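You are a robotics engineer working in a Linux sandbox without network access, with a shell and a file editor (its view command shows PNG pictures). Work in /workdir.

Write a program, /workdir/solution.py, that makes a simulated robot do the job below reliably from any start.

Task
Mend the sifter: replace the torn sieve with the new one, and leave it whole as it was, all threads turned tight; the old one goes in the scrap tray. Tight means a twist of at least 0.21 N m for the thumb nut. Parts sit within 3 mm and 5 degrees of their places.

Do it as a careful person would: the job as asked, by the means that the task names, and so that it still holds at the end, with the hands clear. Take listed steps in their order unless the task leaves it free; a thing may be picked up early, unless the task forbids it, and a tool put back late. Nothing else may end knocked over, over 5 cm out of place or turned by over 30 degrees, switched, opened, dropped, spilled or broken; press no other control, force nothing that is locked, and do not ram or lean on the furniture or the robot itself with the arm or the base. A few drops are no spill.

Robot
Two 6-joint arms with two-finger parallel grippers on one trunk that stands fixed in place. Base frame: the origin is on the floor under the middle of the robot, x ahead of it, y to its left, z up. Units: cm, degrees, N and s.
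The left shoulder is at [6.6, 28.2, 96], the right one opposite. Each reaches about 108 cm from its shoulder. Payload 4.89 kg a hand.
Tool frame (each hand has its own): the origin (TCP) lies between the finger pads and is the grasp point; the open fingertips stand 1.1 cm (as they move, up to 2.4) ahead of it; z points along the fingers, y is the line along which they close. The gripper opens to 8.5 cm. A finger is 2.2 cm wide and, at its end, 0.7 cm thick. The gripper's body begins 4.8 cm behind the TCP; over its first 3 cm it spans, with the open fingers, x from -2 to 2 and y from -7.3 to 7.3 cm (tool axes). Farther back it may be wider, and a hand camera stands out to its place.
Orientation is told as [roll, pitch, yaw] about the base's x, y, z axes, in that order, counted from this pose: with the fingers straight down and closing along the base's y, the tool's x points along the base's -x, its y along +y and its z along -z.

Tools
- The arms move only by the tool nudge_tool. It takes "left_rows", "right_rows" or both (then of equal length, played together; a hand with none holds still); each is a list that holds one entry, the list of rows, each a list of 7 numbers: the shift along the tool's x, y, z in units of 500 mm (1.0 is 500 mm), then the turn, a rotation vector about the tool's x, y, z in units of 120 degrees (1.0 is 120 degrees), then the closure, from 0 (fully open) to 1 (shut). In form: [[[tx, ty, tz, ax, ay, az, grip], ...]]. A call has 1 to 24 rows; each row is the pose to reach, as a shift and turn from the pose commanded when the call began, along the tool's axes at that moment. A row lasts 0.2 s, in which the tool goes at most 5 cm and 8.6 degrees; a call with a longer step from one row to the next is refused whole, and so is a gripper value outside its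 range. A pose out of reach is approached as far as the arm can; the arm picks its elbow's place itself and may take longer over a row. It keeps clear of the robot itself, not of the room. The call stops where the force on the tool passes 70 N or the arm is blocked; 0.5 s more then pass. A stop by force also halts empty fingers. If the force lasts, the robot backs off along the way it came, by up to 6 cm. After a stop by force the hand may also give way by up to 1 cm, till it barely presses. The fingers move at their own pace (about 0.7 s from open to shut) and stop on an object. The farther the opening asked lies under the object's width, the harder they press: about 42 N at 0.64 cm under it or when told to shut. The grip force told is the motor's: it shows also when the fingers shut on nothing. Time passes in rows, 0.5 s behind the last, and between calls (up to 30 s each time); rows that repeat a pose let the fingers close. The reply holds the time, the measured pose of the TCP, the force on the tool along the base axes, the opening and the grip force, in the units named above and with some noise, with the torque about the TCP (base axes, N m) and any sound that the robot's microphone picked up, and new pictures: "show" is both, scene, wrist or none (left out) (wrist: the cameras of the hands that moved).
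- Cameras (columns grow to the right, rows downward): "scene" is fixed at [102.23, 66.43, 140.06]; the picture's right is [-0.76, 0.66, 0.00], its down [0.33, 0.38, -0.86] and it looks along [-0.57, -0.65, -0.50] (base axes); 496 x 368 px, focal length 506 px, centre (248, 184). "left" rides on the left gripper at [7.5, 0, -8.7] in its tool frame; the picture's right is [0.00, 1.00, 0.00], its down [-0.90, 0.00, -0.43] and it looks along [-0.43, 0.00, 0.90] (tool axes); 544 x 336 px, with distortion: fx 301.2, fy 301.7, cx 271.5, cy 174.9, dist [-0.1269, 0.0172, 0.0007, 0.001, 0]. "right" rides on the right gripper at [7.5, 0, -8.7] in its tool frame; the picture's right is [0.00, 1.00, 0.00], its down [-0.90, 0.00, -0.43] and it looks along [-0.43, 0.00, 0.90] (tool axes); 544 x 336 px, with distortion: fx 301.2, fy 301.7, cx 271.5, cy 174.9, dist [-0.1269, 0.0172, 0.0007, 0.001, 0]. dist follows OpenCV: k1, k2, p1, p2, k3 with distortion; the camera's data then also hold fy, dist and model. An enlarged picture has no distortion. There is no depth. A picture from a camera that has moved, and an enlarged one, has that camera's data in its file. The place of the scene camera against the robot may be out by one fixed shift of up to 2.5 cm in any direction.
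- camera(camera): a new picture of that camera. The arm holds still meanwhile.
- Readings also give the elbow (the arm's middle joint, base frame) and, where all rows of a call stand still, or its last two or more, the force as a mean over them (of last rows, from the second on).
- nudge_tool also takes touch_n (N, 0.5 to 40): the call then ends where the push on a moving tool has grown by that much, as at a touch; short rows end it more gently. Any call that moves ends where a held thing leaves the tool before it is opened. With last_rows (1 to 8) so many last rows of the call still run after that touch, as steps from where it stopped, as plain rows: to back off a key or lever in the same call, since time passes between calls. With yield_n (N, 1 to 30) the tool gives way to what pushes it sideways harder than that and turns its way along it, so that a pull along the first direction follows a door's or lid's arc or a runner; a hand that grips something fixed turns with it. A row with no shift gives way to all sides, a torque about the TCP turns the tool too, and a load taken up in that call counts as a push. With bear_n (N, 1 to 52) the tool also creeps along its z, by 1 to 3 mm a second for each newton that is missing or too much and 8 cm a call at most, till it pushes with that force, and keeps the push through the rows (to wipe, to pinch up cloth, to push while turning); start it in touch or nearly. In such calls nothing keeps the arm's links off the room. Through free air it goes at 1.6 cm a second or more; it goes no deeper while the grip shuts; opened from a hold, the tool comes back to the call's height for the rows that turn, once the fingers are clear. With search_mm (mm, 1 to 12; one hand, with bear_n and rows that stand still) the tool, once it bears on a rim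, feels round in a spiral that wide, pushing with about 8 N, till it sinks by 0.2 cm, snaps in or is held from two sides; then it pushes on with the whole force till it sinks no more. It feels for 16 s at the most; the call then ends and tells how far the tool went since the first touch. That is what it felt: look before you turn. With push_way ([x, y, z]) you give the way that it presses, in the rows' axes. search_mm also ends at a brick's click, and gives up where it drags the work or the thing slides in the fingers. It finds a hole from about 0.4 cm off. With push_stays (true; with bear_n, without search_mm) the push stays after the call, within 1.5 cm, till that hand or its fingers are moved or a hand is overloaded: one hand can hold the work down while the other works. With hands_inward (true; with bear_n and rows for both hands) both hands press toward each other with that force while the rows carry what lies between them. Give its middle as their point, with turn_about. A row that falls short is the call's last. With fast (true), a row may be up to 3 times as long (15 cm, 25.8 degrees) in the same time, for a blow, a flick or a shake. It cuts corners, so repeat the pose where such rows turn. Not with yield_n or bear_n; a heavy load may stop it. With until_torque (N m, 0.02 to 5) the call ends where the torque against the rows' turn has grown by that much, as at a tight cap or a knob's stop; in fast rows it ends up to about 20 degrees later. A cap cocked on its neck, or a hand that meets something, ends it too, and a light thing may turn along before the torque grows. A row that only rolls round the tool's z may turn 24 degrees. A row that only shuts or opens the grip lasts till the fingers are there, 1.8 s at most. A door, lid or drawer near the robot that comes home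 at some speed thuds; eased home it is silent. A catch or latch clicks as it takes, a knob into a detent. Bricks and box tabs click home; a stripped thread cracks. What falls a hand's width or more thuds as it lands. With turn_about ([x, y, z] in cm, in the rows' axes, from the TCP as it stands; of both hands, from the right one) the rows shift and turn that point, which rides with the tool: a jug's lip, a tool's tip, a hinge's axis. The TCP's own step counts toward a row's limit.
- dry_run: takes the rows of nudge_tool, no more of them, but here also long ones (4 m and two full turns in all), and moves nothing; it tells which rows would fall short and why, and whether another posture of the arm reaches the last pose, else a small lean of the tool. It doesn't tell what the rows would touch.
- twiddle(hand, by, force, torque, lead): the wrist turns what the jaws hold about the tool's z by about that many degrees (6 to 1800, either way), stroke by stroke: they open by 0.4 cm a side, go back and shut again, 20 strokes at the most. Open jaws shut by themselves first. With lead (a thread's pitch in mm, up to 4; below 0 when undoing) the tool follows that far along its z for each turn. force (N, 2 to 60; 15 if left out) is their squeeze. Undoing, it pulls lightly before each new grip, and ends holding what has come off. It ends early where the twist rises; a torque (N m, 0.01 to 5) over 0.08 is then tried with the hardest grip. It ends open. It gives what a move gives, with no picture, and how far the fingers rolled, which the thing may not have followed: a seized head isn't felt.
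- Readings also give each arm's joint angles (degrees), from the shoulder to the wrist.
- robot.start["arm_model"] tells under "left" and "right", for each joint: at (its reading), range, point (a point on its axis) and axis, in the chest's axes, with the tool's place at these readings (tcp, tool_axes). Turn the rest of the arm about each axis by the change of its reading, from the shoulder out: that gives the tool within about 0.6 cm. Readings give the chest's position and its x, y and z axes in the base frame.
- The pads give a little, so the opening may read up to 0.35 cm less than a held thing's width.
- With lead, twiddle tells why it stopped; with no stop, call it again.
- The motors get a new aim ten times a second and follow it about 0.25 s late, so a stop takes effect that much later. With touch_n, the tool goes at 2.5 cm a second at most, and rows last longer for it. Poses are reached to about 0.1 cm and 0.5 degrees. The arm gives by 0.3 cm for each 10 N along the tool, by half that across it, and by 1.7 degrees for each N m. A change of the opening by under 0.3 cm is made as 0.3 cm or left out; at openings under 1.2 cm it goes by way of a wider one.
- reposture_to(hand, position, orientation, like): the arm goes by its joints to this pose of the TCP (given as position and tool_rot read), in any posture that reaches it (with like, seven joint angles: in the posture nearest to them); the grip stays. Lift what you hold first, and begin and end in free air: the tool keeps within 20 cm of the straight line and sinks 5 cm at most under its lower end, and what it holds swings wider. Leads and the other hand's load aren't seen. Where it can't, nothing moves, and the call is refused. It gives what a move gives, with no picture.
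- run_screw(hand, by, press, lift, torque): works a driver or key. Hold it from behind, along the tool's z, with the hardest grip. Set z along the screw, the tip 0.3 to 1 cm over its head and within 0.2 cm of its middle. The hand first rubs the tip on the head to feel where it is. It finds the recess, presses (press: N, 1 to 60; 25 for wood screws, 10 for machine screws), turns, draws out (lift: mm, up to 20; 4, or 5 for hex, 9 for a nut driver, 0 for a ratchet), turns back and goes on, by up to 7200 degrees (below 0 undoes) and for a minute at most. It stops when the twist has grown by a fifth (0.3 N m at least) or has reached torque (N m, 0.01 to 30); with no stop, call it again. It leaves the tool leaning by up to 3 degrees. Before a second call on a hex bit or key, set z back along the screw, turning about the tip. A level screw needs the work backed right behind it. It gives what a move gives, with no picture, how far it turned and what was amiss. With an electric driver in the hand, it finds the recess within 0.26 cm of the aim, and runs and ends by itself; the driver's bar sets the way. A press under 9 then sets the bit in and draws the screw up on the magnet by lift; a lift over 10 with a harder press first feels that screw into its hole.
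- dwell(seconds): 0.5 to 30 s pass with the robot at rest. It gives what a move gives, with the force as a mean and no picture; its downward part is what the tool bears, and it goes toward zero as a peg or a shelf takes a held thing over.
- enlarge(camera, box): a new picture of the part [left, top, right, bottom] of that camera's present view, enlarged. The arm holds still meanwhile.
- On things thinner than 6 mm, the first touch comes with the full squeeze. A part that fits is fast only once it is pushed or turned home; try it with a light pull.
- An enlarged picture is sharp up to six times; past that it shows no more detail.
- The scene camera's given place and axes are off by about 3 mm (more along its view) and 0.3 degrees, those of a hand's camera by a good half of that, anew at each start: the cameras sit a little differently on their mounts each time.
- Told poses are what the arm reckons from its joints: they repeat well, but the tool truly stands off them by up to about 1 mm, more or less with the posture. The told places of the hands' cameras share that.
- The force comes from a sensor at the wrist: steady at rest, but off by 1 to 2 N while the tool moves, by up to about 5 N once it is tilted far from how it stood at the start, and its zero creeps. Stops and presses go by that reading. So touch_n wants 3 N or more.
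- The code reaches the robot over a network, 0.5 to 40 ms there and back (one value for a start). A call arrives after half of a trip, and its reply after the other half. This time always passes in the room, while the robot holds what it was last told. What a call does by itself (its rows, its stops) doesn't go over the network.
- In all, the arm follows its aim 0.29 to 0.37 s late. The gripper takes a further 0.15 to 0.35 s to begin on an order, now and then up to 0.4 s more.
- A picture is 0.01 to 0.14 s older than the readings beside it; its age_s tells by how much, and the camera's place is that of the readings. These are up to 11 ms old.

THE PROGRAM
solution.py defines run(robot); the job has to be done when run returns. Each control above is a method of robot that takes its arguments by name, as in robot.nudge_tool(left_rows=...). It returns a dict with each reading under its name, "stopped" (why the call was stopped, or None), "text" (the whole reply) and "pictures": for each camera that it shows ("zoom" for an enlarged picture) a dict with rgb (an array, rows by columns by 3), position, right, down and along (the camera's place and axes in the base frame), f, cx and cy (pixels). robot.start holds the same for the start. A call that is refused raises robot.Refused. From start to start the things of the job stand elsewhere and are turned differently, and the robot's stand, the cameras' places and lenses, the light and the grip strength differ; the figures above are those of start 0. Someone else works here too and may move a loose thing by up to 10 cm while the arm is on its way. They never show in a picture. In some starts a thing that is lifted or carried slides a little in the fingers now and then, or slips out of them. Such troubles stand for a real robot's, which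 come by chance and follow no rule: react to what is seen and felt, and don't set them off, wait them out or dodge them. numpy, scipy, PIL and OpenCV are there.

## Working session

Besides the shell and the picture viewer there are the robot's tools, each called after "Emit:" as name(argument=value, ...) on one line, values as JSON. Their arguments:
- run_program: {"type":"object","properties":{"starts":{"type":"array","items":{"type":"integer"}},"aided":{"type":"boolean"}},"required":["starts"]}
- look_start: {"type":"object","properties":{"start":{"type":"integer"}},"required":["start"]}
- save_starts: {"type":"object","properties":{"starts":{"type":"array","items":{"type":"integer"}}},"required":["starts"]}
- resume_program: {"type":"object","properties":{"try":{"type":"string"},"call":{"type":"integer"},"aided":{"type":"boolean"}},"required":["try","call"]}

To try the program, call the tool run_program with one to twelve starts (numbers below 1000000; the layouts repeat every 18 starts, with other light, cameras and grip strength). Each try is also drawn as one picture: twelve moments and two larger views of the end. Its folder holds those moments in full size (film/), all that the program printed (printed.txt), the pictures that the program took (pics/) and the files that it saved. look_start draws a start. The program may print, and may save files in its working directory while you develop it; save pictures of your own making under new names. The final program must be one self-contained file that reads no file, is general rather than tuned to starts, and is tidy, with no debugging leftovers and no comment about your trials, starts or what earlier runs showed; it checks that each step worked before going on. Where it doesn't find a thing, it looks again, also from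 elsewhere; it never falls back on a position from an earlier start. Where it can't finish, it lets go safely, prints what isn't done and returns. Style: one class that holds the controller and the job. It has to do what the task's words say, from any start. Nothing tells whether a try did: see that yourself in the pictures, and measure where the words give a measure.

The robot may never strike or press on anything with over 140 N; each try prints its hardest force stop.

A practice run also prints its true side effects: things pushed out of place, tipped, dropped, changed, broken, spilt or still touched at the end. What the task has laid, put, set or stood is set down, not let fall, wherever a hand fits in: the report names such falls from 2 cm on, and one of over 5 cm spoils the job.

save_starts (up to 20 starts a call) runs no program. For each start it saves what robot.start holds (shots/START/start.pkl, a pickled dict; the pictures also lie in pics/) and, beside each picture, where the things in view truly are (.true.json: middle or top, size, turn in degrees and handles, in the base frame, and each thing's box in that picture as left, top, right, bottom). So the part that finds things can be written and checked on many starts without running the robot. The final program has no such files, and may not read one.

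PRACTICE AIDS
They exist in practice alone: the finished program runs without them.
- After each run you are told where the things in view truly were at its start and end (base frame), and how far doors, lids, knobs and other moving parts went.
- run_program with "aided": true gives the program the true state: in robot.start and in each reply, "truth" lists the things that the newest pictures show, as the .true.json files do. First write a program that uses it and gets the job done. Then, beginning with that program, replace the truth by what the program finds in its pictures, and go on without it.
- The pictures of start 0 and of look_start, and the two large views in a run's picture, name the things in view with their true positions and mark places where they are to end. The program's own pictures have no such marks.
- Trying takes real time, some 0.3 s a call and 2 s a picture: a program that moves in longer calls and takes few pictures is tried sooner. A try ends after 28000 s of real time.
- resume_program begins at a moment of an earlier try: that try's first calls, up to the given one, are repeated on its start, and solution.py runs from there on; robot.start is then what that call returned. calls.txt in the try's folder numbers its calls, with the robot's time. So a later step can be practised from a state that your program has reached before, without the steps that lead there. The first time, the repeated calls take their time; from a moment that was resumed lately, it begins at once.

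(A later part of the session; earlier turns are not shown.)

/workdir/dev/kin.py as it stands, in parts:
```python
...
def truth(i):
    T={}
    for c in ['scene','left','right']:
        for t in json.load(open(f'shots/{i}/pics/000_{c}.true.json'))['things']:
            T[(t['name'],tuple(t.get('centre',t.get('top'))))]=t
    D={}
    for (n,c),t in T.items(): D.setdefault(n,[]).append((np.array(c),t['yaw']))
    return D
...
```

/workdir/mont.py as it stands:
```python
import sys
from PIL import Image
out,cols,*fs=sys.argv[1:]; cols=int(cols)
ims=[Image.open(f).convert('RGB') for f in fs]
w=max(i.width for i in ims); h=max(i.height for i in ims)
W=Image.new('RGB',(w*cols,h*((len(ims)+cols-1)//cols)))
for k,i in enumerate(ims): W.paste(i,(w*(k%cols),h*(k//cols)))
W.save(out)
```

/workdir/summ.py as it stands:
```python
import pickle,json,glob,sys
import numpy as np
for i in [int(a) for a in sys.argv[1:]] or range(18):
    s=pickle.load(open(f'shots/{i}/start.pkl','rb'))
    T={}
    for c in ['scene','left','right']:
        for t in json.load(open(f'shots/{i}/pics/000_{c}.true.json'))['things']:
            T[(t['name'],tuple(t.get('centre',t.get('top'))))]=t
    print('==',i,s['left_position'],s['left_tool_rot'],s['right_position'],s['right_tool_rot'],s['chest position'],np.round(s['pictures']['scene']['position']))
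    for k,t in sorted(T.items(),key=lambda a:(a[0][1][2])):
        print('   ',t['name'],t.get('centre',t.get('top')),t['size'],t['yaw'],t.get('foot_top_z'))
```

```bash
cd /workdir; python summ.py | head -150; cat dev/cs.py; ls shots/0 shots/0/pics; cat shots/0/pics/000_left.true.json | head -60
```

```text
== 0 [47.14, 30.37, 120.55] [0.0, -0.2, -0.1] [47.25, -4.68, 113.67] [0.0, 0.0, -0.1] [0.01, -0.01, 95.99] [102.  66. 140.]
    scrap tray [79.9, -5.0, 76.4] [14.0, 14.0] -45.0 None
    new sieve [36.6, 32.4, 77.9] [10.0, 10.0, 3.9] -114.0 [76.0, 79.9]
    sieve pan [55.7, 17.3, 79.7] [10.0, 10.0, 3.9] -62.0 [77.8, 81.7]
    blue sieve [55.7, 17.3, 82.9] [10.0, 10.0, 3.9] -62.0 [81.0, 84.9]
    sifter stand [55.7, 17.3, 86.0] [20.0, 13.0, 20.0] -62.0 [76.0, 96.0]
    torn sieve [55.7, 17.3, 86.1] [10.0, 10.0, 3.9] -62.0 [84.2, 88.1]
    red sieve [55.7, 17.3, 89.3] [10.0, 10.0, 3.9] -62.0 [87.4, 91.3]
    sieve lid [55.7, 17.3, 92.2] [10.1, 10.1, 3.0] -62.0 [90.7, 93.7]
    clamp bar [55.7, 17.3, 94.4] [19.0, 2.6, 1.4] -62.0 [93.7, 95.1]
    thumb nut [51.8, 24.4, 95.9] [3.0, 3.0, 1.6] -62.0 [95.1, 96.7]
    thumb nut [59.5, 10.3, 95.9] [3.0, 3.0, 1.6] -62.0 [95.1, 96.7]
== 1 [62.76, 36.02, 114.31] [0.0, 0.0, 0.0] [53.49, -16.82, 114.02] [0.0, -0.1, 0.0] [-0.0, 0.01, 96.01] [ 90. -62. 146.]
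    scrap tray [94.0, -12.0, 76.4] [14.0, 14.0] -45.0 None
    new sieve [60.6, 24.7, 77.9] [10.0, 10.0, 3.9] 167.0 [76.0, 79.9]
    sieve pan [83.1, 21.3, 79.7] [10.0, 10.0, 3.9] -122.0 [77.8, 81.7]
    blue sieve [83.1, 21.3, 82.9] [10.0, 10.0, 3.9] -122.0 [81.0, 84.9]
    sifter stand [83.1, 21.3, 86.0] [20.0, 13.0, 20.0] -122.0 [76.0, 96.0]
    torn sieve [83.1, 21.3, 86.1] [10.0, 10.0, 3.9] -122.0 [84.2, 88.1]
    red sieve [83.1, 21.3, 89.3] [10.0, 10.0, 3.9] -122.0 [87.4, 91.3]
    sieve lid [83.1, 21.3, 92.2] [10.1, 10.1, 3.0] -122.0 [90.7, 93.7]
    clamp bar [83.1, 21.3, 94.4] [19.0, 2.6, 1.4] -122.0 [93.7, 95.1]
    thumb nut [87.4, 28.1, 95.9] [3.0, 3.0, 1.6] -122.0 [95.1, 96.7]
    thumb nut [78.8, 14.6, 95.9] [3.0, 3.0, 1.6] -122.0 [95.1, 96.7]
== 2 [43.94, 34.84, 119.7] [0.0, 0.0, 0.0] [37.81, -8.76, 122.27] [-0.1, 0.0, -0.1] [-0.02, 0.01, 96.0] [131.  12. 149.]
    scrap tray [87.0, -5.0, 76.4] [14.0, 14.0] -45.0 None
    new sieve [50.2, 37.3, 77.9] [10.0, 10.0, 3.9] 60.0 [76.0, 79.9]
    sieve pan [66.5, 19.6, 79.7] [10.0, 10.0, 3.9] -53.0 [77.8, 81.7]
    blue sieve [66.5, 19.6, 82.9] [10.0, 10.0, 3.9] -53.0 [81.0, 84.9]
    sifter stand [66.5, 19.6, 86.0] [20.0, 13.0, 20.0] -53.0 [76.0, 96.0]
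    torn sieve [66.5, 19.6, 86.1] [10.0, 10.0, 3.9] -53.0 [84.2, 88.1]
    red sieve [66.5, 19.6, 89.3] [10.0, 10.0, 3.9] -53.0 [87.4, 91.3]
    sieve lid [66.5, 19.6, 92.2] [10.1, 10.1, 3.0] -53.0 [90.7, 93.7]
    clamp bar [66.5, 19.6, 94.4] [19.0, 2.6, 1.4] -53.0 [93.7, 95.1]
    thumb nut [61.7, 26.0, 95.9] [3.0, 3.0, 1.6] -53.0 [95.1, 96.7]
    thumb nut [71.4, 13.3, 95.9] [3.0, 3.0, 1.6] -53.0 [95.1, 96.7]
== 3 [46.64, 31.08, 120.03] [0.0, 0.0, 0.0] [52.49, -19.52, 118.49] [0.0, 0.0, 0.0] [-0.01, 0.0, 95.99] [ 44.  79. 141.]
    scrap tray [79.9, -5.0, 76.4] [14.0, 14.0] -45.0 None
    new sieve [68.1, 35.9, 77.9] [10.0, 10.0, 3.9] -71.0 [76.0, 79.9]
    sieve pan [56.5, 10.3, 79.7] [10.0, 10.0, 3.9] -14.0 [77.8, 81.7]
    blue sieve [56.5, 10.3, 82.9] [10.0, 10.0, 3.9] -14.0 [81.0, 84.9]
    sifter stand [56.5, 10.3, 86.0] [20.0, 13.0, 20.0] -14.0 [76.0, 96.0]
    torn sieve [56.5, 10.3, 86.1] [10.0, 10.0, 3.9] -14.0 [84.2, 88.1]
    red sieve [56.5, 10.3, 89.3] [10.0, 10.0, 3.9] -14.0 [87.4, 91.3]
    sieve lid [56.5, 10.3, 92.2] [10.1, 10.1, 3.0] -14.0 [90.7, 93.7]
    clamp bar [56.5, 10.3, 94.4] [19.0, 2.6, 1.4] -14.0 [93.7, 95.1]
    thumb nut [48.7, 12.2, 95.9] [3.0, 3.0, 1.6] -14.0 [95.1, 96.7]
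    thumb nut [64.3, 8.4, 95.9] [3.0, 3.0, 1.6] -14.0 [95.1, 96.7]
== 4 [47.63, 29.62, 122.76] [0.0, 0.0, 0.0] [52.48, -19.71, 116.02] [0.0, -0.1, 0.0] [-0.0, 0.01, 96.0] [ 96. -68. 120.]
    scrap tray [79.9, -12.0, 76.4] [14.0, 14.0] -45.0 None
    new sieve [40.4, 22.3, 77.9] [10.0, 10.0, 3.9] -3.0 [76.0, 79.9]
    sieve pan [61.1, 11.4, 79.7] [10.0, 10.0, 3.9] -112.0 [77.8, 81.7]
    blue sieve [61.1, 11.4, 82.9] [10.0, 10.0, 3.9] -112.0 [81.0, 84.9]
    sifter stand [61.1, 11.4, 86.0] [20.0, 13.0, 20.0] -112.0 [76.0, 96.0]
    torn sieve [61.1, 11.4, 86.1] [10.0, 10.0, 3.9] -112.0 [84.2, 88.1]
    red sieve [61.1, 11.4, 89.3] [10.0, 10.0, 3.9] -112.0 [87.4, 91.3]
    sieve lid [61.1, 11.4, 92.2] [10.1, 10.1, 3.0] -112.0 [90.7, 93.7]
    clamp bar [61.1, 11.4, 94.4] [19.0, 2.6, 1.4] -112.0 [93.7, 95.1]
    thumb nut [64.1, 18.8, 95.9] [3.0, 3.0, 1.6] -112.0 [95.1, 96.7]
    thumb nut [58.2, 3.9, 95.9] [3.0, 3.0, 1.6] -112.0 [95.1, 96.7]
== 5 [50.8, 23.65, 120.82] [0.0, 0.0, 0.0] [53.71, -15.93, 117.33] [0.0, 0.0, 0.0] [0.01, 0.02, 96.01] [114.  67. 114.]
    scrap tray [87.0, -5.0, 76.4] [14.0, 14.0] -45.0 None
    new sieve [49.8, 29.5, 77.9] [10.0, 10.0, 3.9] -17.0 [76.0, 79.9]
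    sieve pan [65.0, 9.4, 79.7] [10.0, 10.0, 3.9] -31.0 [77.8, 81.7]
    blue sieve [65.0, 9.4, 82.9] [10.0, 10.0, 3.9] -31.0 [81.0, 84.9]
    sifter stand [65.0, 9.4, 86.0] [20.0, 13.0, 20.0] -31.0 [76.0, 96.0]
    torn sieve [65.0, 9.4, 86.1] [10.0, 10.0, 3.9] -31.0 [84.2, 88.1]
    red sieve [65.0, 9.4, 89.3] [10.0, 10.0, 3.9] -31.0 [87.4, 91.3]
    sieve lid [65.0, 9.4, 92.2] [10.1, 10.1, 3.0] -31.0 [90.7, 93.7]
    clamp bar [65.0, 9.4, 94.4] [19.0, 2.6, 1.4] -31.0 [93.7, 95.1]
    thumb nut [58.1, 13.5, 95.9] [3.0, 3.0, 1.6] -31.0 [95.1, 96.7]
    thumb nut [71.9, 5.3, 95.9] [3.0, 3.0, 1.6] -31.0 [95.1, 96.7]
== 6 [49.8, 25.75, 114.96] [0.0, 0.0, 0.0] [53.26, -17.51, 116.05] [0.1, 0.0, -0.1] [-0.01, 0.01, 96.0] [161.  -7. 116.]
    scrap tray [101.1, -5.0, 76.4] [14.0, 14.0] -45.0 None
    new sieve [66.9, 40.7, 77.9] [10.0, 10.0, 3.9] -91.0 [76.0, 79.9]
    sieve pan [74.5, 17.3, 79.7] [10.0, 10.0, 3.9] -101.0 [77.8, 81.7]
    blue sieve [74.5, 17.3, 82.9] [10.0, 10.0, 3.9] -101.0 [81.0, 84.9]
    sifter stand [74.5, 17.3, 86.0] [20.0, 13.0, 20.0] -101.0 [76.0, 96.0]
    torn sieve [74.5, 17.3, 86.1] [10.0, 10.0, 3.9] -101.0 [84.2, 88.1]
    red sieve [74.5, 17.3, 89.3] [10.0, 10.0, 3.9] -101.0 [87.4, 91.3]
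    sieve lid [74.5, 17.3, 92.2] [10.1, 10.1, 3.0] -101.0 [90.7, 93.7]
    clamp bar [74.5, 17.3, 94.4] [19.0, 2.6, 1.4] -101.0 [93.7, 95.1]
    thumb nut [76.0, 25.2, 95.9] [3.0, 3.0, 1.6] -101.0 [95.1, 96.7]
    thumb nut [73.0, 9.5, 95.9] [3.0, 3.0, 1.6] -101.0 [95.1, 96.7]
== 7 [51.06, 23.14, 119.76] [0.0, 0.0, 0.0] [54.01, -14.94, 117.24] [0.0, 0.0, 0.2] [-0.01, 0.01, 96.02] [138.  43. 130.]
    scrap tray [101.1, -5.0, 76.4] [14.0, 14.0] -45.0 None
    new sieve [61.4, 25.7, 77.9] [10.0, 10.0, 3.9] -5.0 [76.0, 79.9]
    sieve pan [80.9, 12.7, 79.7] [10.0, 10.0, 3.9] -100.0 [77.8, 81.7]
    blue sieve [80.9, 12.7, 82.9] [10.0, 10.0, 3.9] -100.0 [81.0, 84.9]
    sifter stand [80.9, 12.7, 86.0] [20.0, 13.0, 20.0] -100.0 [76.0, 96.0]
    torn sieve [80.9, 12.7, 86.1] [10.0, 10.0, 3.9] -100.0 [84.2, 88.1]
    red sieve [80.9, 12.7, 89.3] [10.0, 10.0, 3.9] -100.0 [87.4, 91.3]
    sieve lid [80.9, 12.7, 92.2] [10.1, 10.1, 3.0] -100.0 [90.7, 93.7]
    clamp bar [80.9, 12.7, 94.4] [19.0, 2.6, 1.4] -100.0 [93.7, 95.1]
    thumb nut [82.3, 20.6, 95.9] [3.0, 3.0, 1.6] -100.0 [95.1, 96.7]
    thumb nut [79.5, 4.8, 95.9] [3.0, 3.0, 1.6] -100.0 [95.1, 96.7]
== 8 [59.06, 42.7, 114.89] [0.1, 0.0, -0.1] [46.85, -7.51, 118.5] [0.0, 0.0, 0.0] [0.01, 0.0, 95.99] [107. -50. 130.]
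    scrap tray [79.9, -5.0, 76.4] [14.0, 14.0] -45.0 None
    new sieve [42.6, 26.3, 77.9] [10.0, 10.0, 3.9] -178.0 [76.0, 79.9]
    sieve pan [64.7, 14.8, 79.7] [10.0, 10.0, 3.9] 3.0 [77.8, 81.7]
    blue sieve [64.7, 14.8, 82.9] [10.0, 10.0, 3.9] 3.0 [81.0, 84.9]
    sifter stand [64.7, 14.8, 86.0] [20.0, 13.0, 20.0] 3.0 [76.0, 96.0]
    torn sieve [64.7, 14.8, 86.1] [10.0, 10.0, 3.9] 3.0 [84.2, 88.1]
    red sieve [64.7, 14.8, 89.3] [10.0, 10.0, 3.9] 3.0 [87.4, 91.3]
    sieve lid [64.7, 14.8, 92.2] [10.1, 10.1, 3.0] 3.0 [90.7, 93.7]
    clamp bar [64.7, 14.8, 94.4] [19.0, 2.6, 1.4] 3.0 [93.7, 95.1]
    thumb nut [56.7, 14.3, 95.9] [3.0, 3.0, 1.6] 3.0 [95.1, 96.7]
    thumb nut [72.6, 15.2, 95.9] [3.0, 3.0, 1.6] 3.0 [95.1, 96.7]
== 9 [50.94, 35.37, 117.31] [0.0, 0.0, 0.0] [38.5, -4.89, 121.39] [0.0, 0.0, 0.0] [-0.02, 0.02, 96.0] [166. -27. 159.]
    scrap tray [94.0, -5.0, 76.4] [14.0, 14.0] -45.0 None
    new sieve [66.0, 31.1, 77.9] [10.0, 10.0, 3.9] 165.0 [76.0, 79.9]
    sieve pan [86.1, 20.0, 79.7] [10.0, 10.0, 3.9] -79.0 [77.8, 81.7]
    blue sieve [86.1, 20.0, 82.9] [10.0, 10.0, 3.9] -79.0 [81.0, 84.9]
    sifter stand [86.1, 20.0, 86.0] [20.0, 13.0, 20.0] -79.0 [76.0, 96.0]
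    torn sieve [86.1, 20.0, 86.1] [10.0, 10.0, 3.9] -79.0 [84.2, 88.1]
    red sieve [86.1, 20.0, 89.3] [10.0, 10.0, 3.9] -79.0 [87.4, 91.3]
    sieve lid [86.1, 20.0, 92.2] [10.1, 10.1, 3.0] -79.0 [90.7, 93.7]
    clamp bar [86.1, 20.0, 94.4] [19.0, 2.6, 1.4] -79.0 [93.7, 95.1]
    thumb nut [84.5, 27.9, 95.9] [3.0, 3.0, 1.6] -79.0 [95.1, 96.7]
    thumb nut [87.6, 12.2, 95.9] [3.0, 3.0, 1.6] -79.0 [95.1, 96.7]
== 10 [51.66, 34.08, 113.04] [0.0, 0.0, -0.1] [47.26, -3.51, 117.06] [0.0, 0.0, 0.0] [-0.0, 0.0, 95.99] [126. -50. 180.]
    scrap tray [83.4, -1.4, 76.4] [14.0, 14.0] -45.0 None
    new sieve [58.0, 35.9, 77.9] [10.0, 10.0, 3.9] -125.0 [76.0, 79.9]
    sieve pan [68.3, 19.0, 79.7] [10.0, 10.0, 3.9] -4.0 [77.8, 81.7]
    blue sieve [68.3, 19.0, 82.9] [10.0, 10.0, 3.9] -4.0 [81.0, 84.9]
    sifter stand [68.3, 19.0, 86.0] [20.0, 13.0, 20.0] -4.0 [76.0, 96.0]
    torn sieve [68.3, 19.0, 86.1] [10.0, 10.0, 3.9] -4.0 [84.2, 88.1]
    red sieve [68.3, 19.0, 89.3] [10.0, 10.0, 3.9] -4.0 [87.4, 91.3]
    sieve lid [68.3, 19.0, 92.2] [10.1, 10.1, 3.0] -4.0 [90.7, 93.7]
    clamp bar [68.3, 19.0, 94.4] [19.0, 2.6, 1.4] -4.0 [93.7, 95.1]
    thumb nut [60.3, 19.6, 95.9] [3.0, 3.0, 1.6] -4.0 [95.1, 96.7]
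    thumb nut [76.3, 18.4, 95.9] [3.0, 3.0, 1.6] -4.0 [95.1, 96.7]
== 11 [45.15, 14.5, 119.58] [0.0, 0.0, 0.0] [57.8, -25.87, 118.31] [0.0, -0.1, 0.0] [0.0, 0.01, 95.99] [ 88. -88. 117.]
    scrap tray [94.0, -19.1, 76.4] [14.0, 14.0] -45.0 None
    new sieve [55.2, 19.7, 77.9] [10.0, 10.0, 3.9] 25.0 [76.0, 79.9]
    sieve pan [76.6, -0.6, 79.7] [10.0, 10.0, 3.9] -30.0 [77.8, 81.7]
    blue sieve [76.6, -0.6, 82.9] [10.0, 10.0, 3.9] -30.0 [81.0, 84.9]
    sifter stand [76.6, -0.6, 86.0] [20.0, 13.0, 20.0] -30.0 [76.0, 96.0]
    torn sieve [76.6, -0.6, 86.1] [10.0, 10.0, 3.9] -30.0 [84.2, 88.1]
    red sieve [76.6, -0.6, 89.3] [10.0, 10.0, 3.9] -30.0 [87.4, 91.3]
    sieve lid [76.6, -0.6, 92.2] [10.1, 10.1, 3.0] -30.0 [90.7, 93.7]
    clamp bar [76.6, -0.6, 94.4] [19.0, 2.6, 1.4] -30.0 [93.7, 95.1]
    thumb nut [69.7, 3.4, 95.9] [3.0, 3.0, 1.6] -30.0 [95.1, 96.7]
    thumb nut [83.6, -4.7, 95.9] [3.0, 3.0, 1.6] -30.0 [95.1, 96.7]
== 12 [57.91, 38.75, 118.0] [0.0, -0.1, 0.0] [46.33, -10.1, 115.71] [-0.1, 0.0, 0.0] [-0.01, -0.0, 96.0] [150.  38. 118.]
    scrap tray [94.0, -12.0, 76.4] [14.0, 14.0] -45.0 None
    new sieve [63.8, 34.9, 77.9] [10.0, 10.0, 3.9] -14.0 [76.0, 79.9]
    sieve pan [75.9, 15.8, 79.7] [10.0, 10.0, 3.9] -59.0 [77.8, 81.7]
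    blue sieve [75.9, 15.8, 82.9] [10.0, 10.0, 3.9] -59.0 [81.0, 84.9]
    sifter stand [75.9, 15.8, 86.0] [20.0, 13.0, 20.0] -59.0 [76.0, 96.0]
import sys; sys.path.insert(0,'dev')
from kin import *
def proj(p,P):
    c=(np.array(P)-p['position'])@np.array([p['right'],p['down'],p['along']]).T
    x=c[...,:2]/c[...,2:]; r=(x**2).sum(-1,keepdims=True); d=p.get('dist',np.zeros(5))
    x=x*(1+d[0]*r+d[1]*r*r)
    return x*[p['f'],p.get('fy',p['f'])]+[p['cx'],p['cy']]
def col(p,P):
    uv=proj(p,P).round().astype(int); ok=(uv[:,0]>0)&(uv[:,0]<543)&(uv[:,1]>0)&(uv[:,1]<335)&((uv[:,1]<212)|(abs(uv[:,0]-272)<95))
    if ok.mean()<.7: return None
    return np.median(p['rgb'][uv[ok,1],uv[ok,0]],0)
a=np.linspace(0,6.28,12,endpoint=False); ring=np.c_[np.cos(a),np.sin(a),0*a]
def hsv(c):
    if c is None: return '      -      '
    h=cv2.cvtColor(np.float32(c)[None,None]/255,cv2.COLOR_RGB2HSV)[0,0]; return '%3.0f %.2f %.2f'%tuple(h)
for i in range(18):
    s=pickle.load(open(f'shots/{i}/start.pkl','rb')); D=truth(i)
    for h in ['left','right']:
        p=s['pictures'][h]
        o=[hsv(col(p,n[0]+[0,0,.8]+ring)) for n in D['thumb nut']]
        o.append(hsv(col(p,D['new sieve'][0][0]+[0,0,-1]+ring*1.5)))
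        o.append(hsv(col(p,D['scrap tray'][0][0]+ring*3)))
        o.append(hsv(col(p,D['scrap tray'][0][0]+ring*13-[0,0,.4])))
        o.append(hsv(np.median(p['rgb'][300:,:60].reshape(-1,3),0)))
        if h=='left' or i<6: print(i,h[0],' | '.join(o),round(p['f']),np.round(p['dist'][:2],2))
shots/0:
pics
start.pkl

shots/0/pics:
000_left.json
000_left.png
000_left.true.json
000_right.json
000_right.png
000_right.true.json
000_scene.json
000_scene.png
000_scene.true.json
{"time_s": 0.0, "things": [{"name": "sifter stand", "centre": [55.7, 17.3, 86.0], "size": [20.0, 13.0, 20.0], "yaw": -62.0, "tilt": 0, "foot_top_z": [76.0, 96.0], "box": [118, 71, 265, 205]}, {"name": "sieve pan", "centre": [55.7, 17.3, 79.7], "size": [10.0, 10.0, 3.9], "yaw": -62.0, "tilt": 0, "foot_top_z": [77.8, 81.7], "box": [173, 105, 225, 130]}, {"name": "blue sieve", "centre": [55.7, 17.3, 82.9], "size": [10.0, 10.0, 3.9], "yaw": -62.0, "tilt": 0, "foot_top_z": [81.0, 84.9], "box": [167, 109, 221, 133]}, {"name": "new sieve", "centre": [36.6, 32.4, 77.9], "size": [10.0, 10.0, 3.9], "yaw": -114.0, "tilt": 0, "foot_top_z": [76.0, 79.9], "box": [250, -22, 320, 49]}, {"name": "red sieve", "centre": [55.7, 17.3, 89.3], "size": [10.0, 10.0, 3.9], "yaw": -62.0, "tilt": 0, "foot_top_z": [87.4, 91.3], "box": [151, 120, 216, 180]}, {"name": "sieve lid", "centre": [55.7, 17.3, 92.2], "size": [10.1, 10.1, 3.0], "yaw": -62.0, "tilt": 0, "foot_top_z": [90.7, 93.7], "box": [141, 126, 213, 195]}, {"name": "clamp bar", "centre": [55.7, 17.3, 94.4], "size": [19.0, 2.6, 1.4], "yaw": -62.0, "tilt": 0, "foot_top_z": [93.7, 95.1], "box": [109, 127, 238, 205]}, {"name": "thumb nut", "centre": [51.8, 24.4, 95.9], "size": [3.0, 3.0, 1.6], "yaw": -62.0, "tilt": 0, "foot_top_z": [95.1, 96.7], "box": [205, 134, 233, 162]},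 {"name": "thumb nut", "centre": [59.5, 10.3, 95.9], "size": [3.0, 3.0, 1.6], "yaw": -62.0, "tilt": 0, "foot_top_z": [95.1, 96.7], "box": [106, 191, 132, 215]}, {"name": "torn sieve", "centre": [55.7, 17.3, 86.1], "size": [10.0, 10.0, 3.9], "yaw": -62.0, "tilt": 0, "foot_top_z": [84.2, 88.1], "box": [156, 114, 217, 166]}, {"name": "scrap tray", "top": [79.9, -5.0, 76.4], "size": [14.0, 14.0], "yaw": -45.0}]}
```

```bash
cd /workdir; ls runs/002_start0 runs/005_start0 runs/011_start0 | head -150; python mont.py pics/m1.png 3 runs/005_start0/c{1,2,5,6,8,9,11,12,14,15,17,18}.png; python mont.py pics/m2.png 3 runs/005_start0/{red1,red2,red3,red4,red5,torn1,torn2,torn4,torn5}.png runs/002_start0/a{2,9,10}.png
```

```text
runs/002_start0:
a1.pkl
a1.png
a10.pkl
a10.png
a2.pkl
a2.png
a3.pkl
a3.png
a4.pkl
a4.png
a5.pkl
a5.png
a6.pkl
a6.png
a7.pkl
a7.png
a8.pkl
a8.png
a9.pkl
a9.png
calls.txt
film
film.png
pics
printed.txt
solution.py

runs/005_start0:
c1.pkl
c1.png
c10.pkl
c10.png
c11.pkl
c11.png
c12.pkl
c12.png
c13.pkl
c13.png
c14.pkl
c14.png
c15.pkl
c15.png
c16.pkl
c16.png
c17.pkl
c17.png
c18.pkl
c18.png
c2.pkl
c2.png
c3.pkl
c3.png
c4.pkl
c4.png
c4s.pkl
c4s.png
c5.pkl
c5.png
c6.pkl
c6.png
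c7.pkl
c7.png
c8.pkl
c8.png
c9.pkl
c9.png
calls.txt
film
film.png
pics
printed.txt
red1.pkl
red1.png
red2.pkl
red2.png
red3.pkl
red3.png
red4.pkl
red4.png
red5.pkl
red5.png
solution.py
torn1.pkl
torn1.png
torn2.pkl
torn2.png
torn3.pkl
torn3.png
torn4.pkl
torn4.png
torn5.pkl
torn5.png

runs/011_start0:
calls.txt
film
film.png
pics
printed.txt
s_lid.pkl
s_lid.png
s_nut.pkl
s_nut.png
s_red.pkl
s_red.png
s_tray.pkl
s_tray.png
solution.py
t_bar.pkl
t_bar.png
t_lid.pkl
t_lid.png
t_nut.pkl
t_nut.png
t_red.pkl
t_red.png
t_tray.pkl
t_tray.png
```

View /workdir/pics/m1.png

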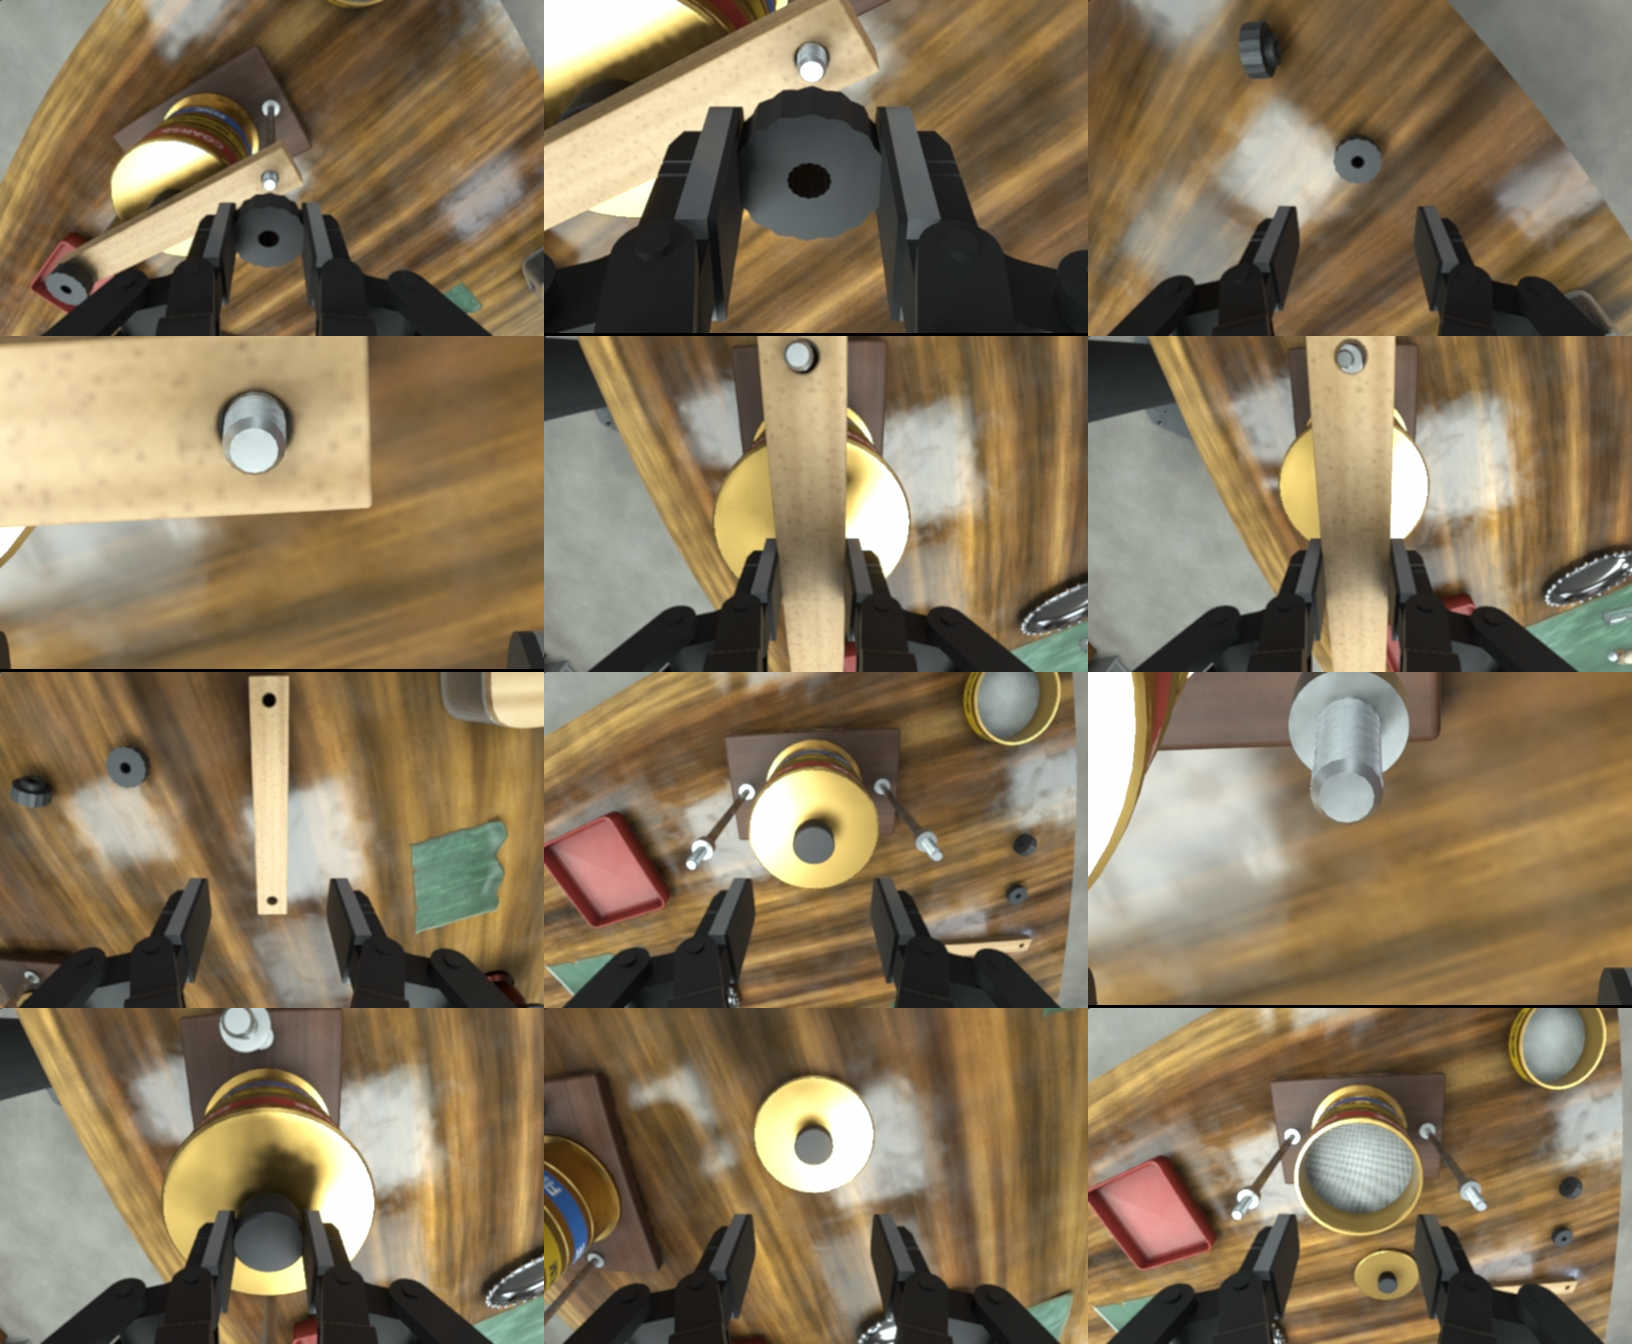

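View /workdir/pics/m2.png

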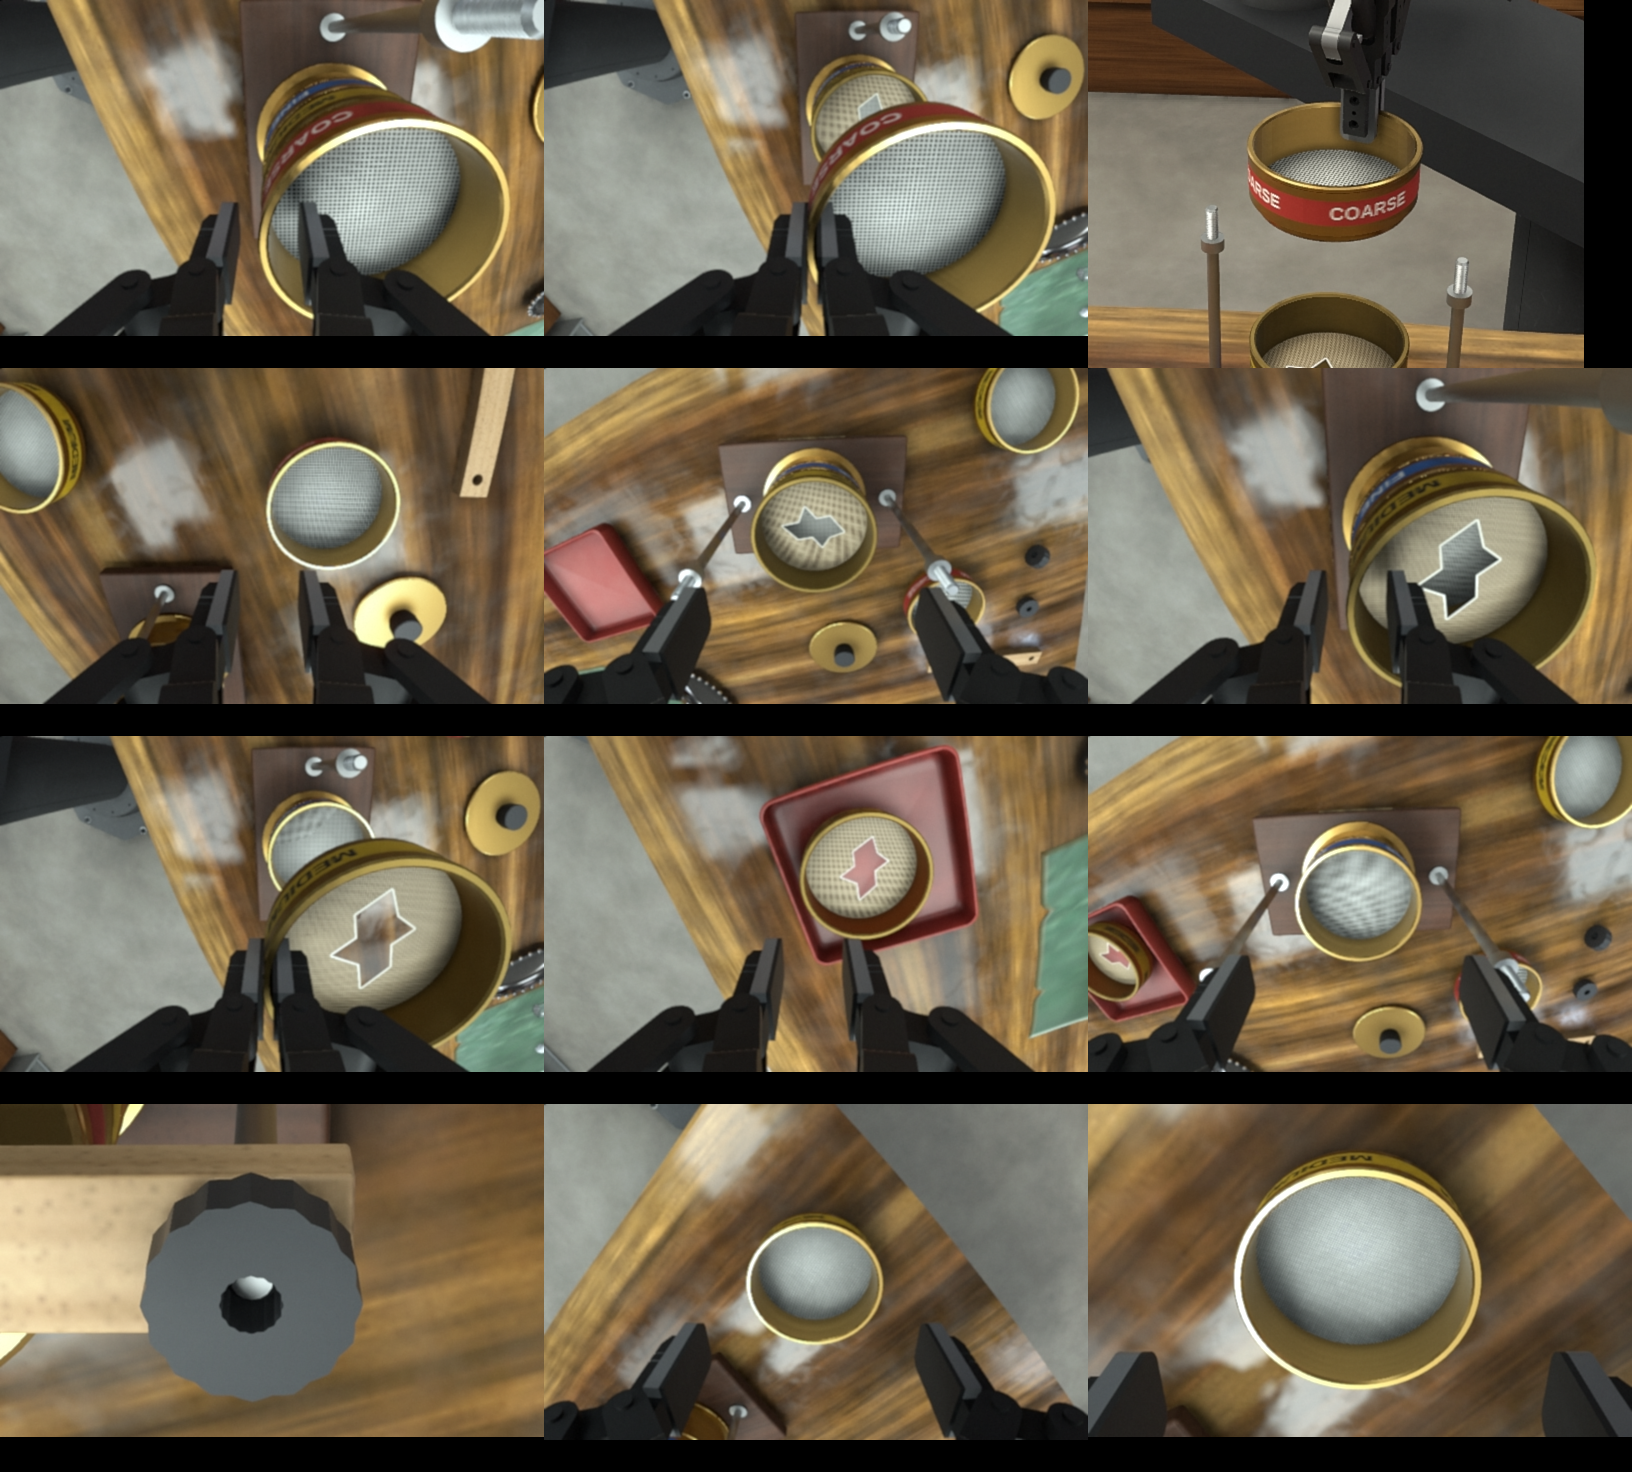

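```bash
cd /workdir; python - <<'E'
import pickle,numpy as np
s=pickle.load(open('shots/0/start.pkl','rb'))
for h in ['left','right']:
    for k,v in s['arm_model'][h].items(): print(h,k,v)
print({k:v for k,v in s['pictures']['left'].items() if k!='rgb'})
p=pickle.load(open('runs/002_start0/a2.pkl','rb'))
print({k:v for k,v in p.items() if k not in('rgb','truth')})
print(s.keys())
E
python summ.py 12 13 14 15 16 17 | grep -E "==|tray|new|nut|stand"; grep -ho "j -\?[0-9.]* [a-zA-Z].*" runs/*/printed.txt | sed 's/^j [-0-9.]* //' | sort | uniq -c | sort -rn | head -20; grep -h "\['" runs/*/printed.txt | grep -v TRUE | cut -c1-600 | head -12
```

```text
left at [-2.54, -10.94, 0.0, 90.63, 79.86, 89.97, -2.59]
left range [[-170.0, 170.0], [-95.0, 112.0], [0.0, 0.0], [2.0, 164.0], [-66.0, 273.0], [-170.0, 170.0], [-175.0, 175.0]]
left point [[6.0, 42.0, 0.0], [6.61, 28.21, 0.0], [6.61, 28.21, 0.0], [-2.03, 40.94, 41.73], [36.5, 42.66, 48.74], [37.07, 29.97, 48.74], [47.09, 30.41, 38.77]]
left axis [[0.0, 0.0, -1.0], [-0.0444, 0.999, 0.0], [0.0, 0.0, 0.0], [-0.0444, 0.999, 0.0], [0.0444, -0.999, 0.0], [0.999, 0.0444, 0.0028], [-0.0029, 0.0005, 1.0]]
left slides [False, False, False, False, False, False, False]
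left tcp [47.13, 30.4, 24.57]
left tool_axes [[-1.0, 0.0008, -0.0029], [0.0008, 1.0, -0.0005], [0.0029, -0.0005, -1.0]]
right at [28.24, 6.5, 0.0, 84.0, 90.5, 90.05, 28.28]
right range [[-170.0, 170.0], [-95.0, 112.0], [0.0, 0.0], [2.0, 164.0], [-66.0, 273.0], [-170.0, 170.0], [-175.0, 175.0]]
right point [[6.0, -42.0, 0.0], [-0.53, -29.84, 0.0], [-0.53, -29.84, 0.0], [9.91, -39.11, 42.23], [44.44, -20.56, 41.89], [38.43, -9.37, 41.89], [47.24, -4.65, 31.89]]
right axis [[0.0, 0.0, 1.0], [-0.4732, 0.881, 0.0], [0.0, 0.0, 0.0], [-0.4732, 0.881, 0.0], [0.4732, -0.881, 0.0], [-0.881, -0.4732, -0.0001], [0.0004, -0.0007, -1.0]]
right slides [False, False, False, False, False, False, False]
right tcp [47.25, -4.66, 17.68]
right tool_axes [[-1.0, 0.0007, -0.0004], [0.0007, 1.0, -0.0007], [0.0004, -0.0007, -1.0]]
{'position': array([ 39.63,  30.46, 129.26]), 'right': array([ 6.0e-04,  1.0e+00, -1.4e-03]), 'down': array([9.015e-01, 2.000e-04, 4.326e-01]), 'along': array([ 0.4326, -0.0015, -0.9015]), 'f': 301.2, 'cx': 271.5, 'cy': 174.9, 'fy': 301.7, 'dist': array([-0.1269,  0.0172,  0.0007,  0.001 ,  0.    ]), 'model': 'radial', 'age_s': 0.019}
{'position': array([ 44.97,  20.87, 112.21]), 'right': array([-4.728e-01,  8.812e-01, -3.000e-04]), 'down': array([0.7961, 0.4273, 0.4286]), 'along': array([ 0.3778,  0.2024, -0.9035]), 'f': 1247.0, 'cx': 270.1, 'cy': 165.9, 'age_s': 0.017}
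dict_keys(['stopped', 'text', 'time', 'left_position', 'left_tool_rot', 'left_contact_force', 'left_ft_torque', 'left_grip_width', 'left_grip_force', 'left_joint angles', 'left_elbow', 'right_position', 'right_tool_rot', 'right_contact_force', 'right_ft_torque', 'right_grip_width', 'right_grip_force', 'right_joint angles', 'right_elbow', 'chest position', 'chest axes', 'pictures', 'arm_model'])
== 12 [57.91, 38.75, 118.0] [0.0, -0.1, 0.0] [46.33, -10.1, 115.71] [-0.1, 0.0, 0.0] [-0.01, -0.0, 96.0] [150.  38. 118.]
    scrap tray [94.0, -12.0, 76.4] [14.0, 14.0] -45.0 None
    new sieve [63.8, 34.9, 77.9] [10.0, 10.0, 3.9] -14.0 [76.0, 79.9]
    sifter stand [75.9, 15.8, 86.0] [20.0, 13.0, 20.0] -59.0 [76.0, 96.0]
    thumb nut [71.7, 22.7, 95.9] [3.0, 3.0, 1.6] -59.0 [95.1, 96.7]
    thumb nut [80.0, 9.0, 95.9] [3.0, 3.0, 1.6] -59.0 [95.1, 96.7]
== 13 [43.55, 18.8, 122.97] [0.0, 0.0, 0.0] [50.69, -23.91, 117.1] [0.0, 0.0, 0.0] [-0.0, 0.02, 96.0] [138.   1. 144.]
    scrap tray [90.5, -15.6, 76.4] [14.0, 14.0] -45.0 None
    new sieve [54.5, 25.2, 77.9] [10.0, 10.0, 3.9] 78.0 [76.0, 79.9]
    sifter stand [69.8, -0.8, 86.0] [20.0, 13.0, 20.0] -80.0 [76.0, 96.0]
    thumb nut [68.3, 7.0, 95.9] [3.0, 3.0, 1.6] -80.0 [95.1, 96.7]
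    thumb nut [71.2, -8.7, 95.9] [3.0, 3.0, 1.6] -80.0 [95.1, 96.7]
== 14 [47.58, 29.67, 119.37] [0.0, 0.0, 0.0] [46.28, -10.43, 118.52] [0.0, 0.0, -0.1] [-0.02, 0.0, 96.01] [ 29.  71. 127.]
    scrap tray [87.0, -12.0, 76.4] [14.0, 14.0] -45.0 None
    new sieve [63.2, 28.4, 77.9] [10.0, 10.0, 3.9] 38.0 [76.0, 79.9]
    sifter stand [77.5, 10.8, 86.0] [20.0, 13.0, 20.0] -86.0 [76.0, 96.0]
    thumb nut [77.1, 18.8, 95.9] [3.0, 3.0, 1.6] -86.0 [95.1, 96.7]
    thumb nut [78.0, 2.8, 95.9] [3.0, 3.0, 1.6] -86.0 [95.1, 96.7]
== 15 [52.62, 19.27, 116.19] [0.0, 0.0, 0.0] [45.37, -13.91, 118.97] [0.0, -0.1, -0.1] [0.01, 0.0, 96.0] [ 10. -65. 121.]
    scrap tray [94.0, -12.0, 76.4] [14.0, 14.0] -45.0 None
    new sieve [57.8, 24.4, 77.9] [10.0, 10.0, 3.9] 155.0 [76.0, 79.9]
    sifter stand [72.0, 5.2, 86.0] [20.0, 13.0, 20.0] -81.0 [76.0, 96.0]
    thumb nut [70.7, 13.1, 95.9] [3.0, 3.0, 1.6] -81.0 [95.1, 96.7]
    thumb nut [73.3, -2.7, 95.9] [3.0, 3.0, 1.6] -81.0 [95.1, 96.7]
== 16 [48.75, 27.65, 119.89] [-0.1, 0.1, 0.0] [58.29, -23.35, 113.72] [0.0, 0.0, 0.0] [-0.01, 0.01, 96.01] [129.  34. 143.]
    scrap tray [83.4, -8.5, 76.4] [14.0, 14.0] -45.0 None
    new sieve [56.8, 32.6, 77.9] [10.0, 10.0, 3.9] -139.0 [76.0, 79.9]
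    sifter stand [64.6, 2.9, 86.0] [20.0, 13.0, 20.0] -18.0 [76.0, 96.0]
    thumb nut [57.0, 5.3, 95.9] [3.0, 3.0, 1.6] -18.0 [95.1, 96.7]
    thumb nut [72.2, 0.5, 95.9] [3.0, 3.0, 1.6] -18.0 [95.1, 96.7]
== 17 [49.96, 25.44, 117.09] [0.0, 0.0, 0.1] [50.63, -23.99, 112.98] [0.0, 0.0, 0.0] [0.0, -0.01, 96.0] [153. -10. 124.]
    scrap tray [101.1, -12.0, 76.4] [14.0, 14.0] -45.0 None
    new sieve [82.7, 24.7, 77.9] [10.0, 10.0, 3.9] 7.0 [76.0, 79.9]
    sifter stand [79.7, 4.4, 86.0] [20.0, 13.0, 20.0] -51.0 [76.0, 96.0]
    thumb nut [74.6, 10.6, 95.9] [3.0, 3.0, 1.6] -51.0 [95.1, 96.7]
    thumb nut [84.7, -1.8, 95.9] [3.0, 3.0, 1.6] -51.0 [95.1, 96.7]
      6 stopped in row 10 (left hand): the force on the tool changed by as much as was asked; the  
      4 stopped in row 8 (left hand): the force on the tool changed by as much as was asked; the c 
      2 stopped in row 9 (left hand): the force on the tool changed by as much as was asked; the c 
      1 stopped in row 18 (left hand): the torque grew by the amount asked; the commanded pose is  
dict_keys(['stopped', 'text', 'time', 'left_position', 'left_tool_rot', 'left_contact_force', 'left_ft_torque', 'left_grip_width', 'left_grip_force', 'left_joint angles', 'left_elbow', 'right_position', 'right_tool_rot', 'right_contact_force', 'right_ft_torque', 'right_grip_width', 'right_grip_force', 'right_joint angles', 'right_elbow', "left joints allow a turn about the tool's z of", 'chest position', 'chest axes', 'truth', 'pictures'])
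    ['time: 34.8', 'left_position: [62.09, 40.02, 78.49]', 'left_tool_rot: [-0.3, 0.0, 0.0]', 'left_contact_force: [-0.5, -0.7, 1.2]', 'left_mean force: [-0.6, -0.66, 1.08]', 'left_ft_torque: [0.11, -0.09, 0.01]', 'left_grip_width: 0.0', 'left_grip_force: 30.1']
    ['time: 81.4', 'left_position: [51.91, 24.38, 97.95]', 'left_tool_rot: [-0.1, 0.6, 27.7]', 'left_contact_force: [0.1, -0.3, 0.4]', 'left_mean force: [0.17, -0.39, 0.28]', 'left_ft_torque: [0.06, 0.02, 0.0]', 'left_grip_width: 4.44', 'left_grip_force: 0.0', 'fingers rolled: -360.0', 'strokes: 4']
    ['time: 120.9', 'left_position: [51.91, 24.39, 98.04]', 'left_tool_rot: [-0.7, 0.9, 27.2]', 'left_contact_force: [-0.8, -0.8, 0.2]', 'left_mean force: [-0.53, -0.93, 0.03]', 'left_ft_torque: [0.13, -0.11, 0.0]', 'left_grip_width: 4.44', 'left_grip_force: 0.0', 'fingers rolled: -360.0', 'strokes: 4']
    ['time: 162.1', 'left_position: [51.87, 24.43, 98.26]', 'left_tool_rot: [-1.7, 1.1, 27.1]', 'left_contact_force: [-0.1, -0.1, -0.2]', 'left_mean force: [-0.08, -0.2, -0.16]', 'left_ft_torque: [0.03, 0.0, 0.01]', 'left_grip_width: 4.48', 'left_grip_force: 0.1', 'fingers rolled: -360.0', 'strokes: 4']
    o=b.roll(h,320,-.111,ang=24 if k<5 else 12,until_torque=.12); b.show(h,'stroke'); tr(b,['nut','stand'])
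    ['time: 171.7', 'left_position: [51.85, 24.44, 97.92]', 'left_tool_rot: [0.1, -0.2, -59.0]', 'left_contact_force: [-0.2, -1.2, 0.4]', 'left_ft_torque: [0.19, -0.02, -0.1]', 'left_grip_width: 2.88', 'left_grip_force: 20.5', "left joints allow a turn about the tool's z of: [120.0, -220.0]", 'stopped in row 18 (left hand): the torque grew by the amount asked; the commanded pose is now the measured one']
```

```bash
cd /workdir; cat > dev/tops.py <<'E'
import sys; sys.path.insert(0,'dev')
import pickle,numpy as np,cv2
from kin import truth
def proj(p,P):
    c=(np.array(P)-p['position'])@np.array([p['right'],p['down'],p['along']]).T
    x=c[...,:2]/np.maximum(c[...,2:],1e-3); r=(x**2).sum(-1,keepdims=True); d=p.get('dist',np.zeros(5))
    x=x*(1+d[0]*r+d[1]*r*r)
    return x*[p['f'],p.get('fy',p['f'])]+[p['cx'],p['cy']]
X,Y=np.meshgrid(np.arange(150,10,-.5),np.arange(95,-65,-.5),indexing='ij')
P=np.dstack([X,Y,0*X+76])
out=[]
for i in range(18):
    s=pickle.load(open(f'shots/{i}/start.pkl','rb'))
    im=np.zeros(X.shape+(3,),np.uint8)
    for c in ['scene','right','left']:
        p=s['pictures'][c]; uv=proj(p,P).astype(np.float32)
        m=np.ones(p['rgb'].shape[:2],np.uint8)
        if c!='scene':
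            m[205:,120:215]=0; m[205:,330:425]=0; m[275:,:215]=0; m[275:,330:]=0
        t=cv2.remap(p['rgb'],uv,None,cv2.INTER_LINEAR); k=cv2.remap(m,uv,None,cv2.INTER_NEAREST)>0
        im[k]=t[k]
    px=lambda x,y:(int((95-y)*2),int((150-x)*2))
    for y in (42,-42): cv2.circle(im,px(6,y),172,(0,255,255) if y>0 else (255,0,255),1)
    D=truth(i)
    for n in ['thumb nut','new sieve','scrap tray']:
        for c,_ in D[n]: cv2.circle(im,px(*c[:2]),3,(0,255,0),-1)
    cv2.putText(im,str(i),(5,20),0,.7,(255,255,255),2)
    out.append(im)
cv2.imwrite('pics/tops.png',np.vstack([np.hstack(out[k:k+6]) for k in (0,6,12)])[:,:,::-1])
E
python dev/tops.py
```

```text
(no output)
```

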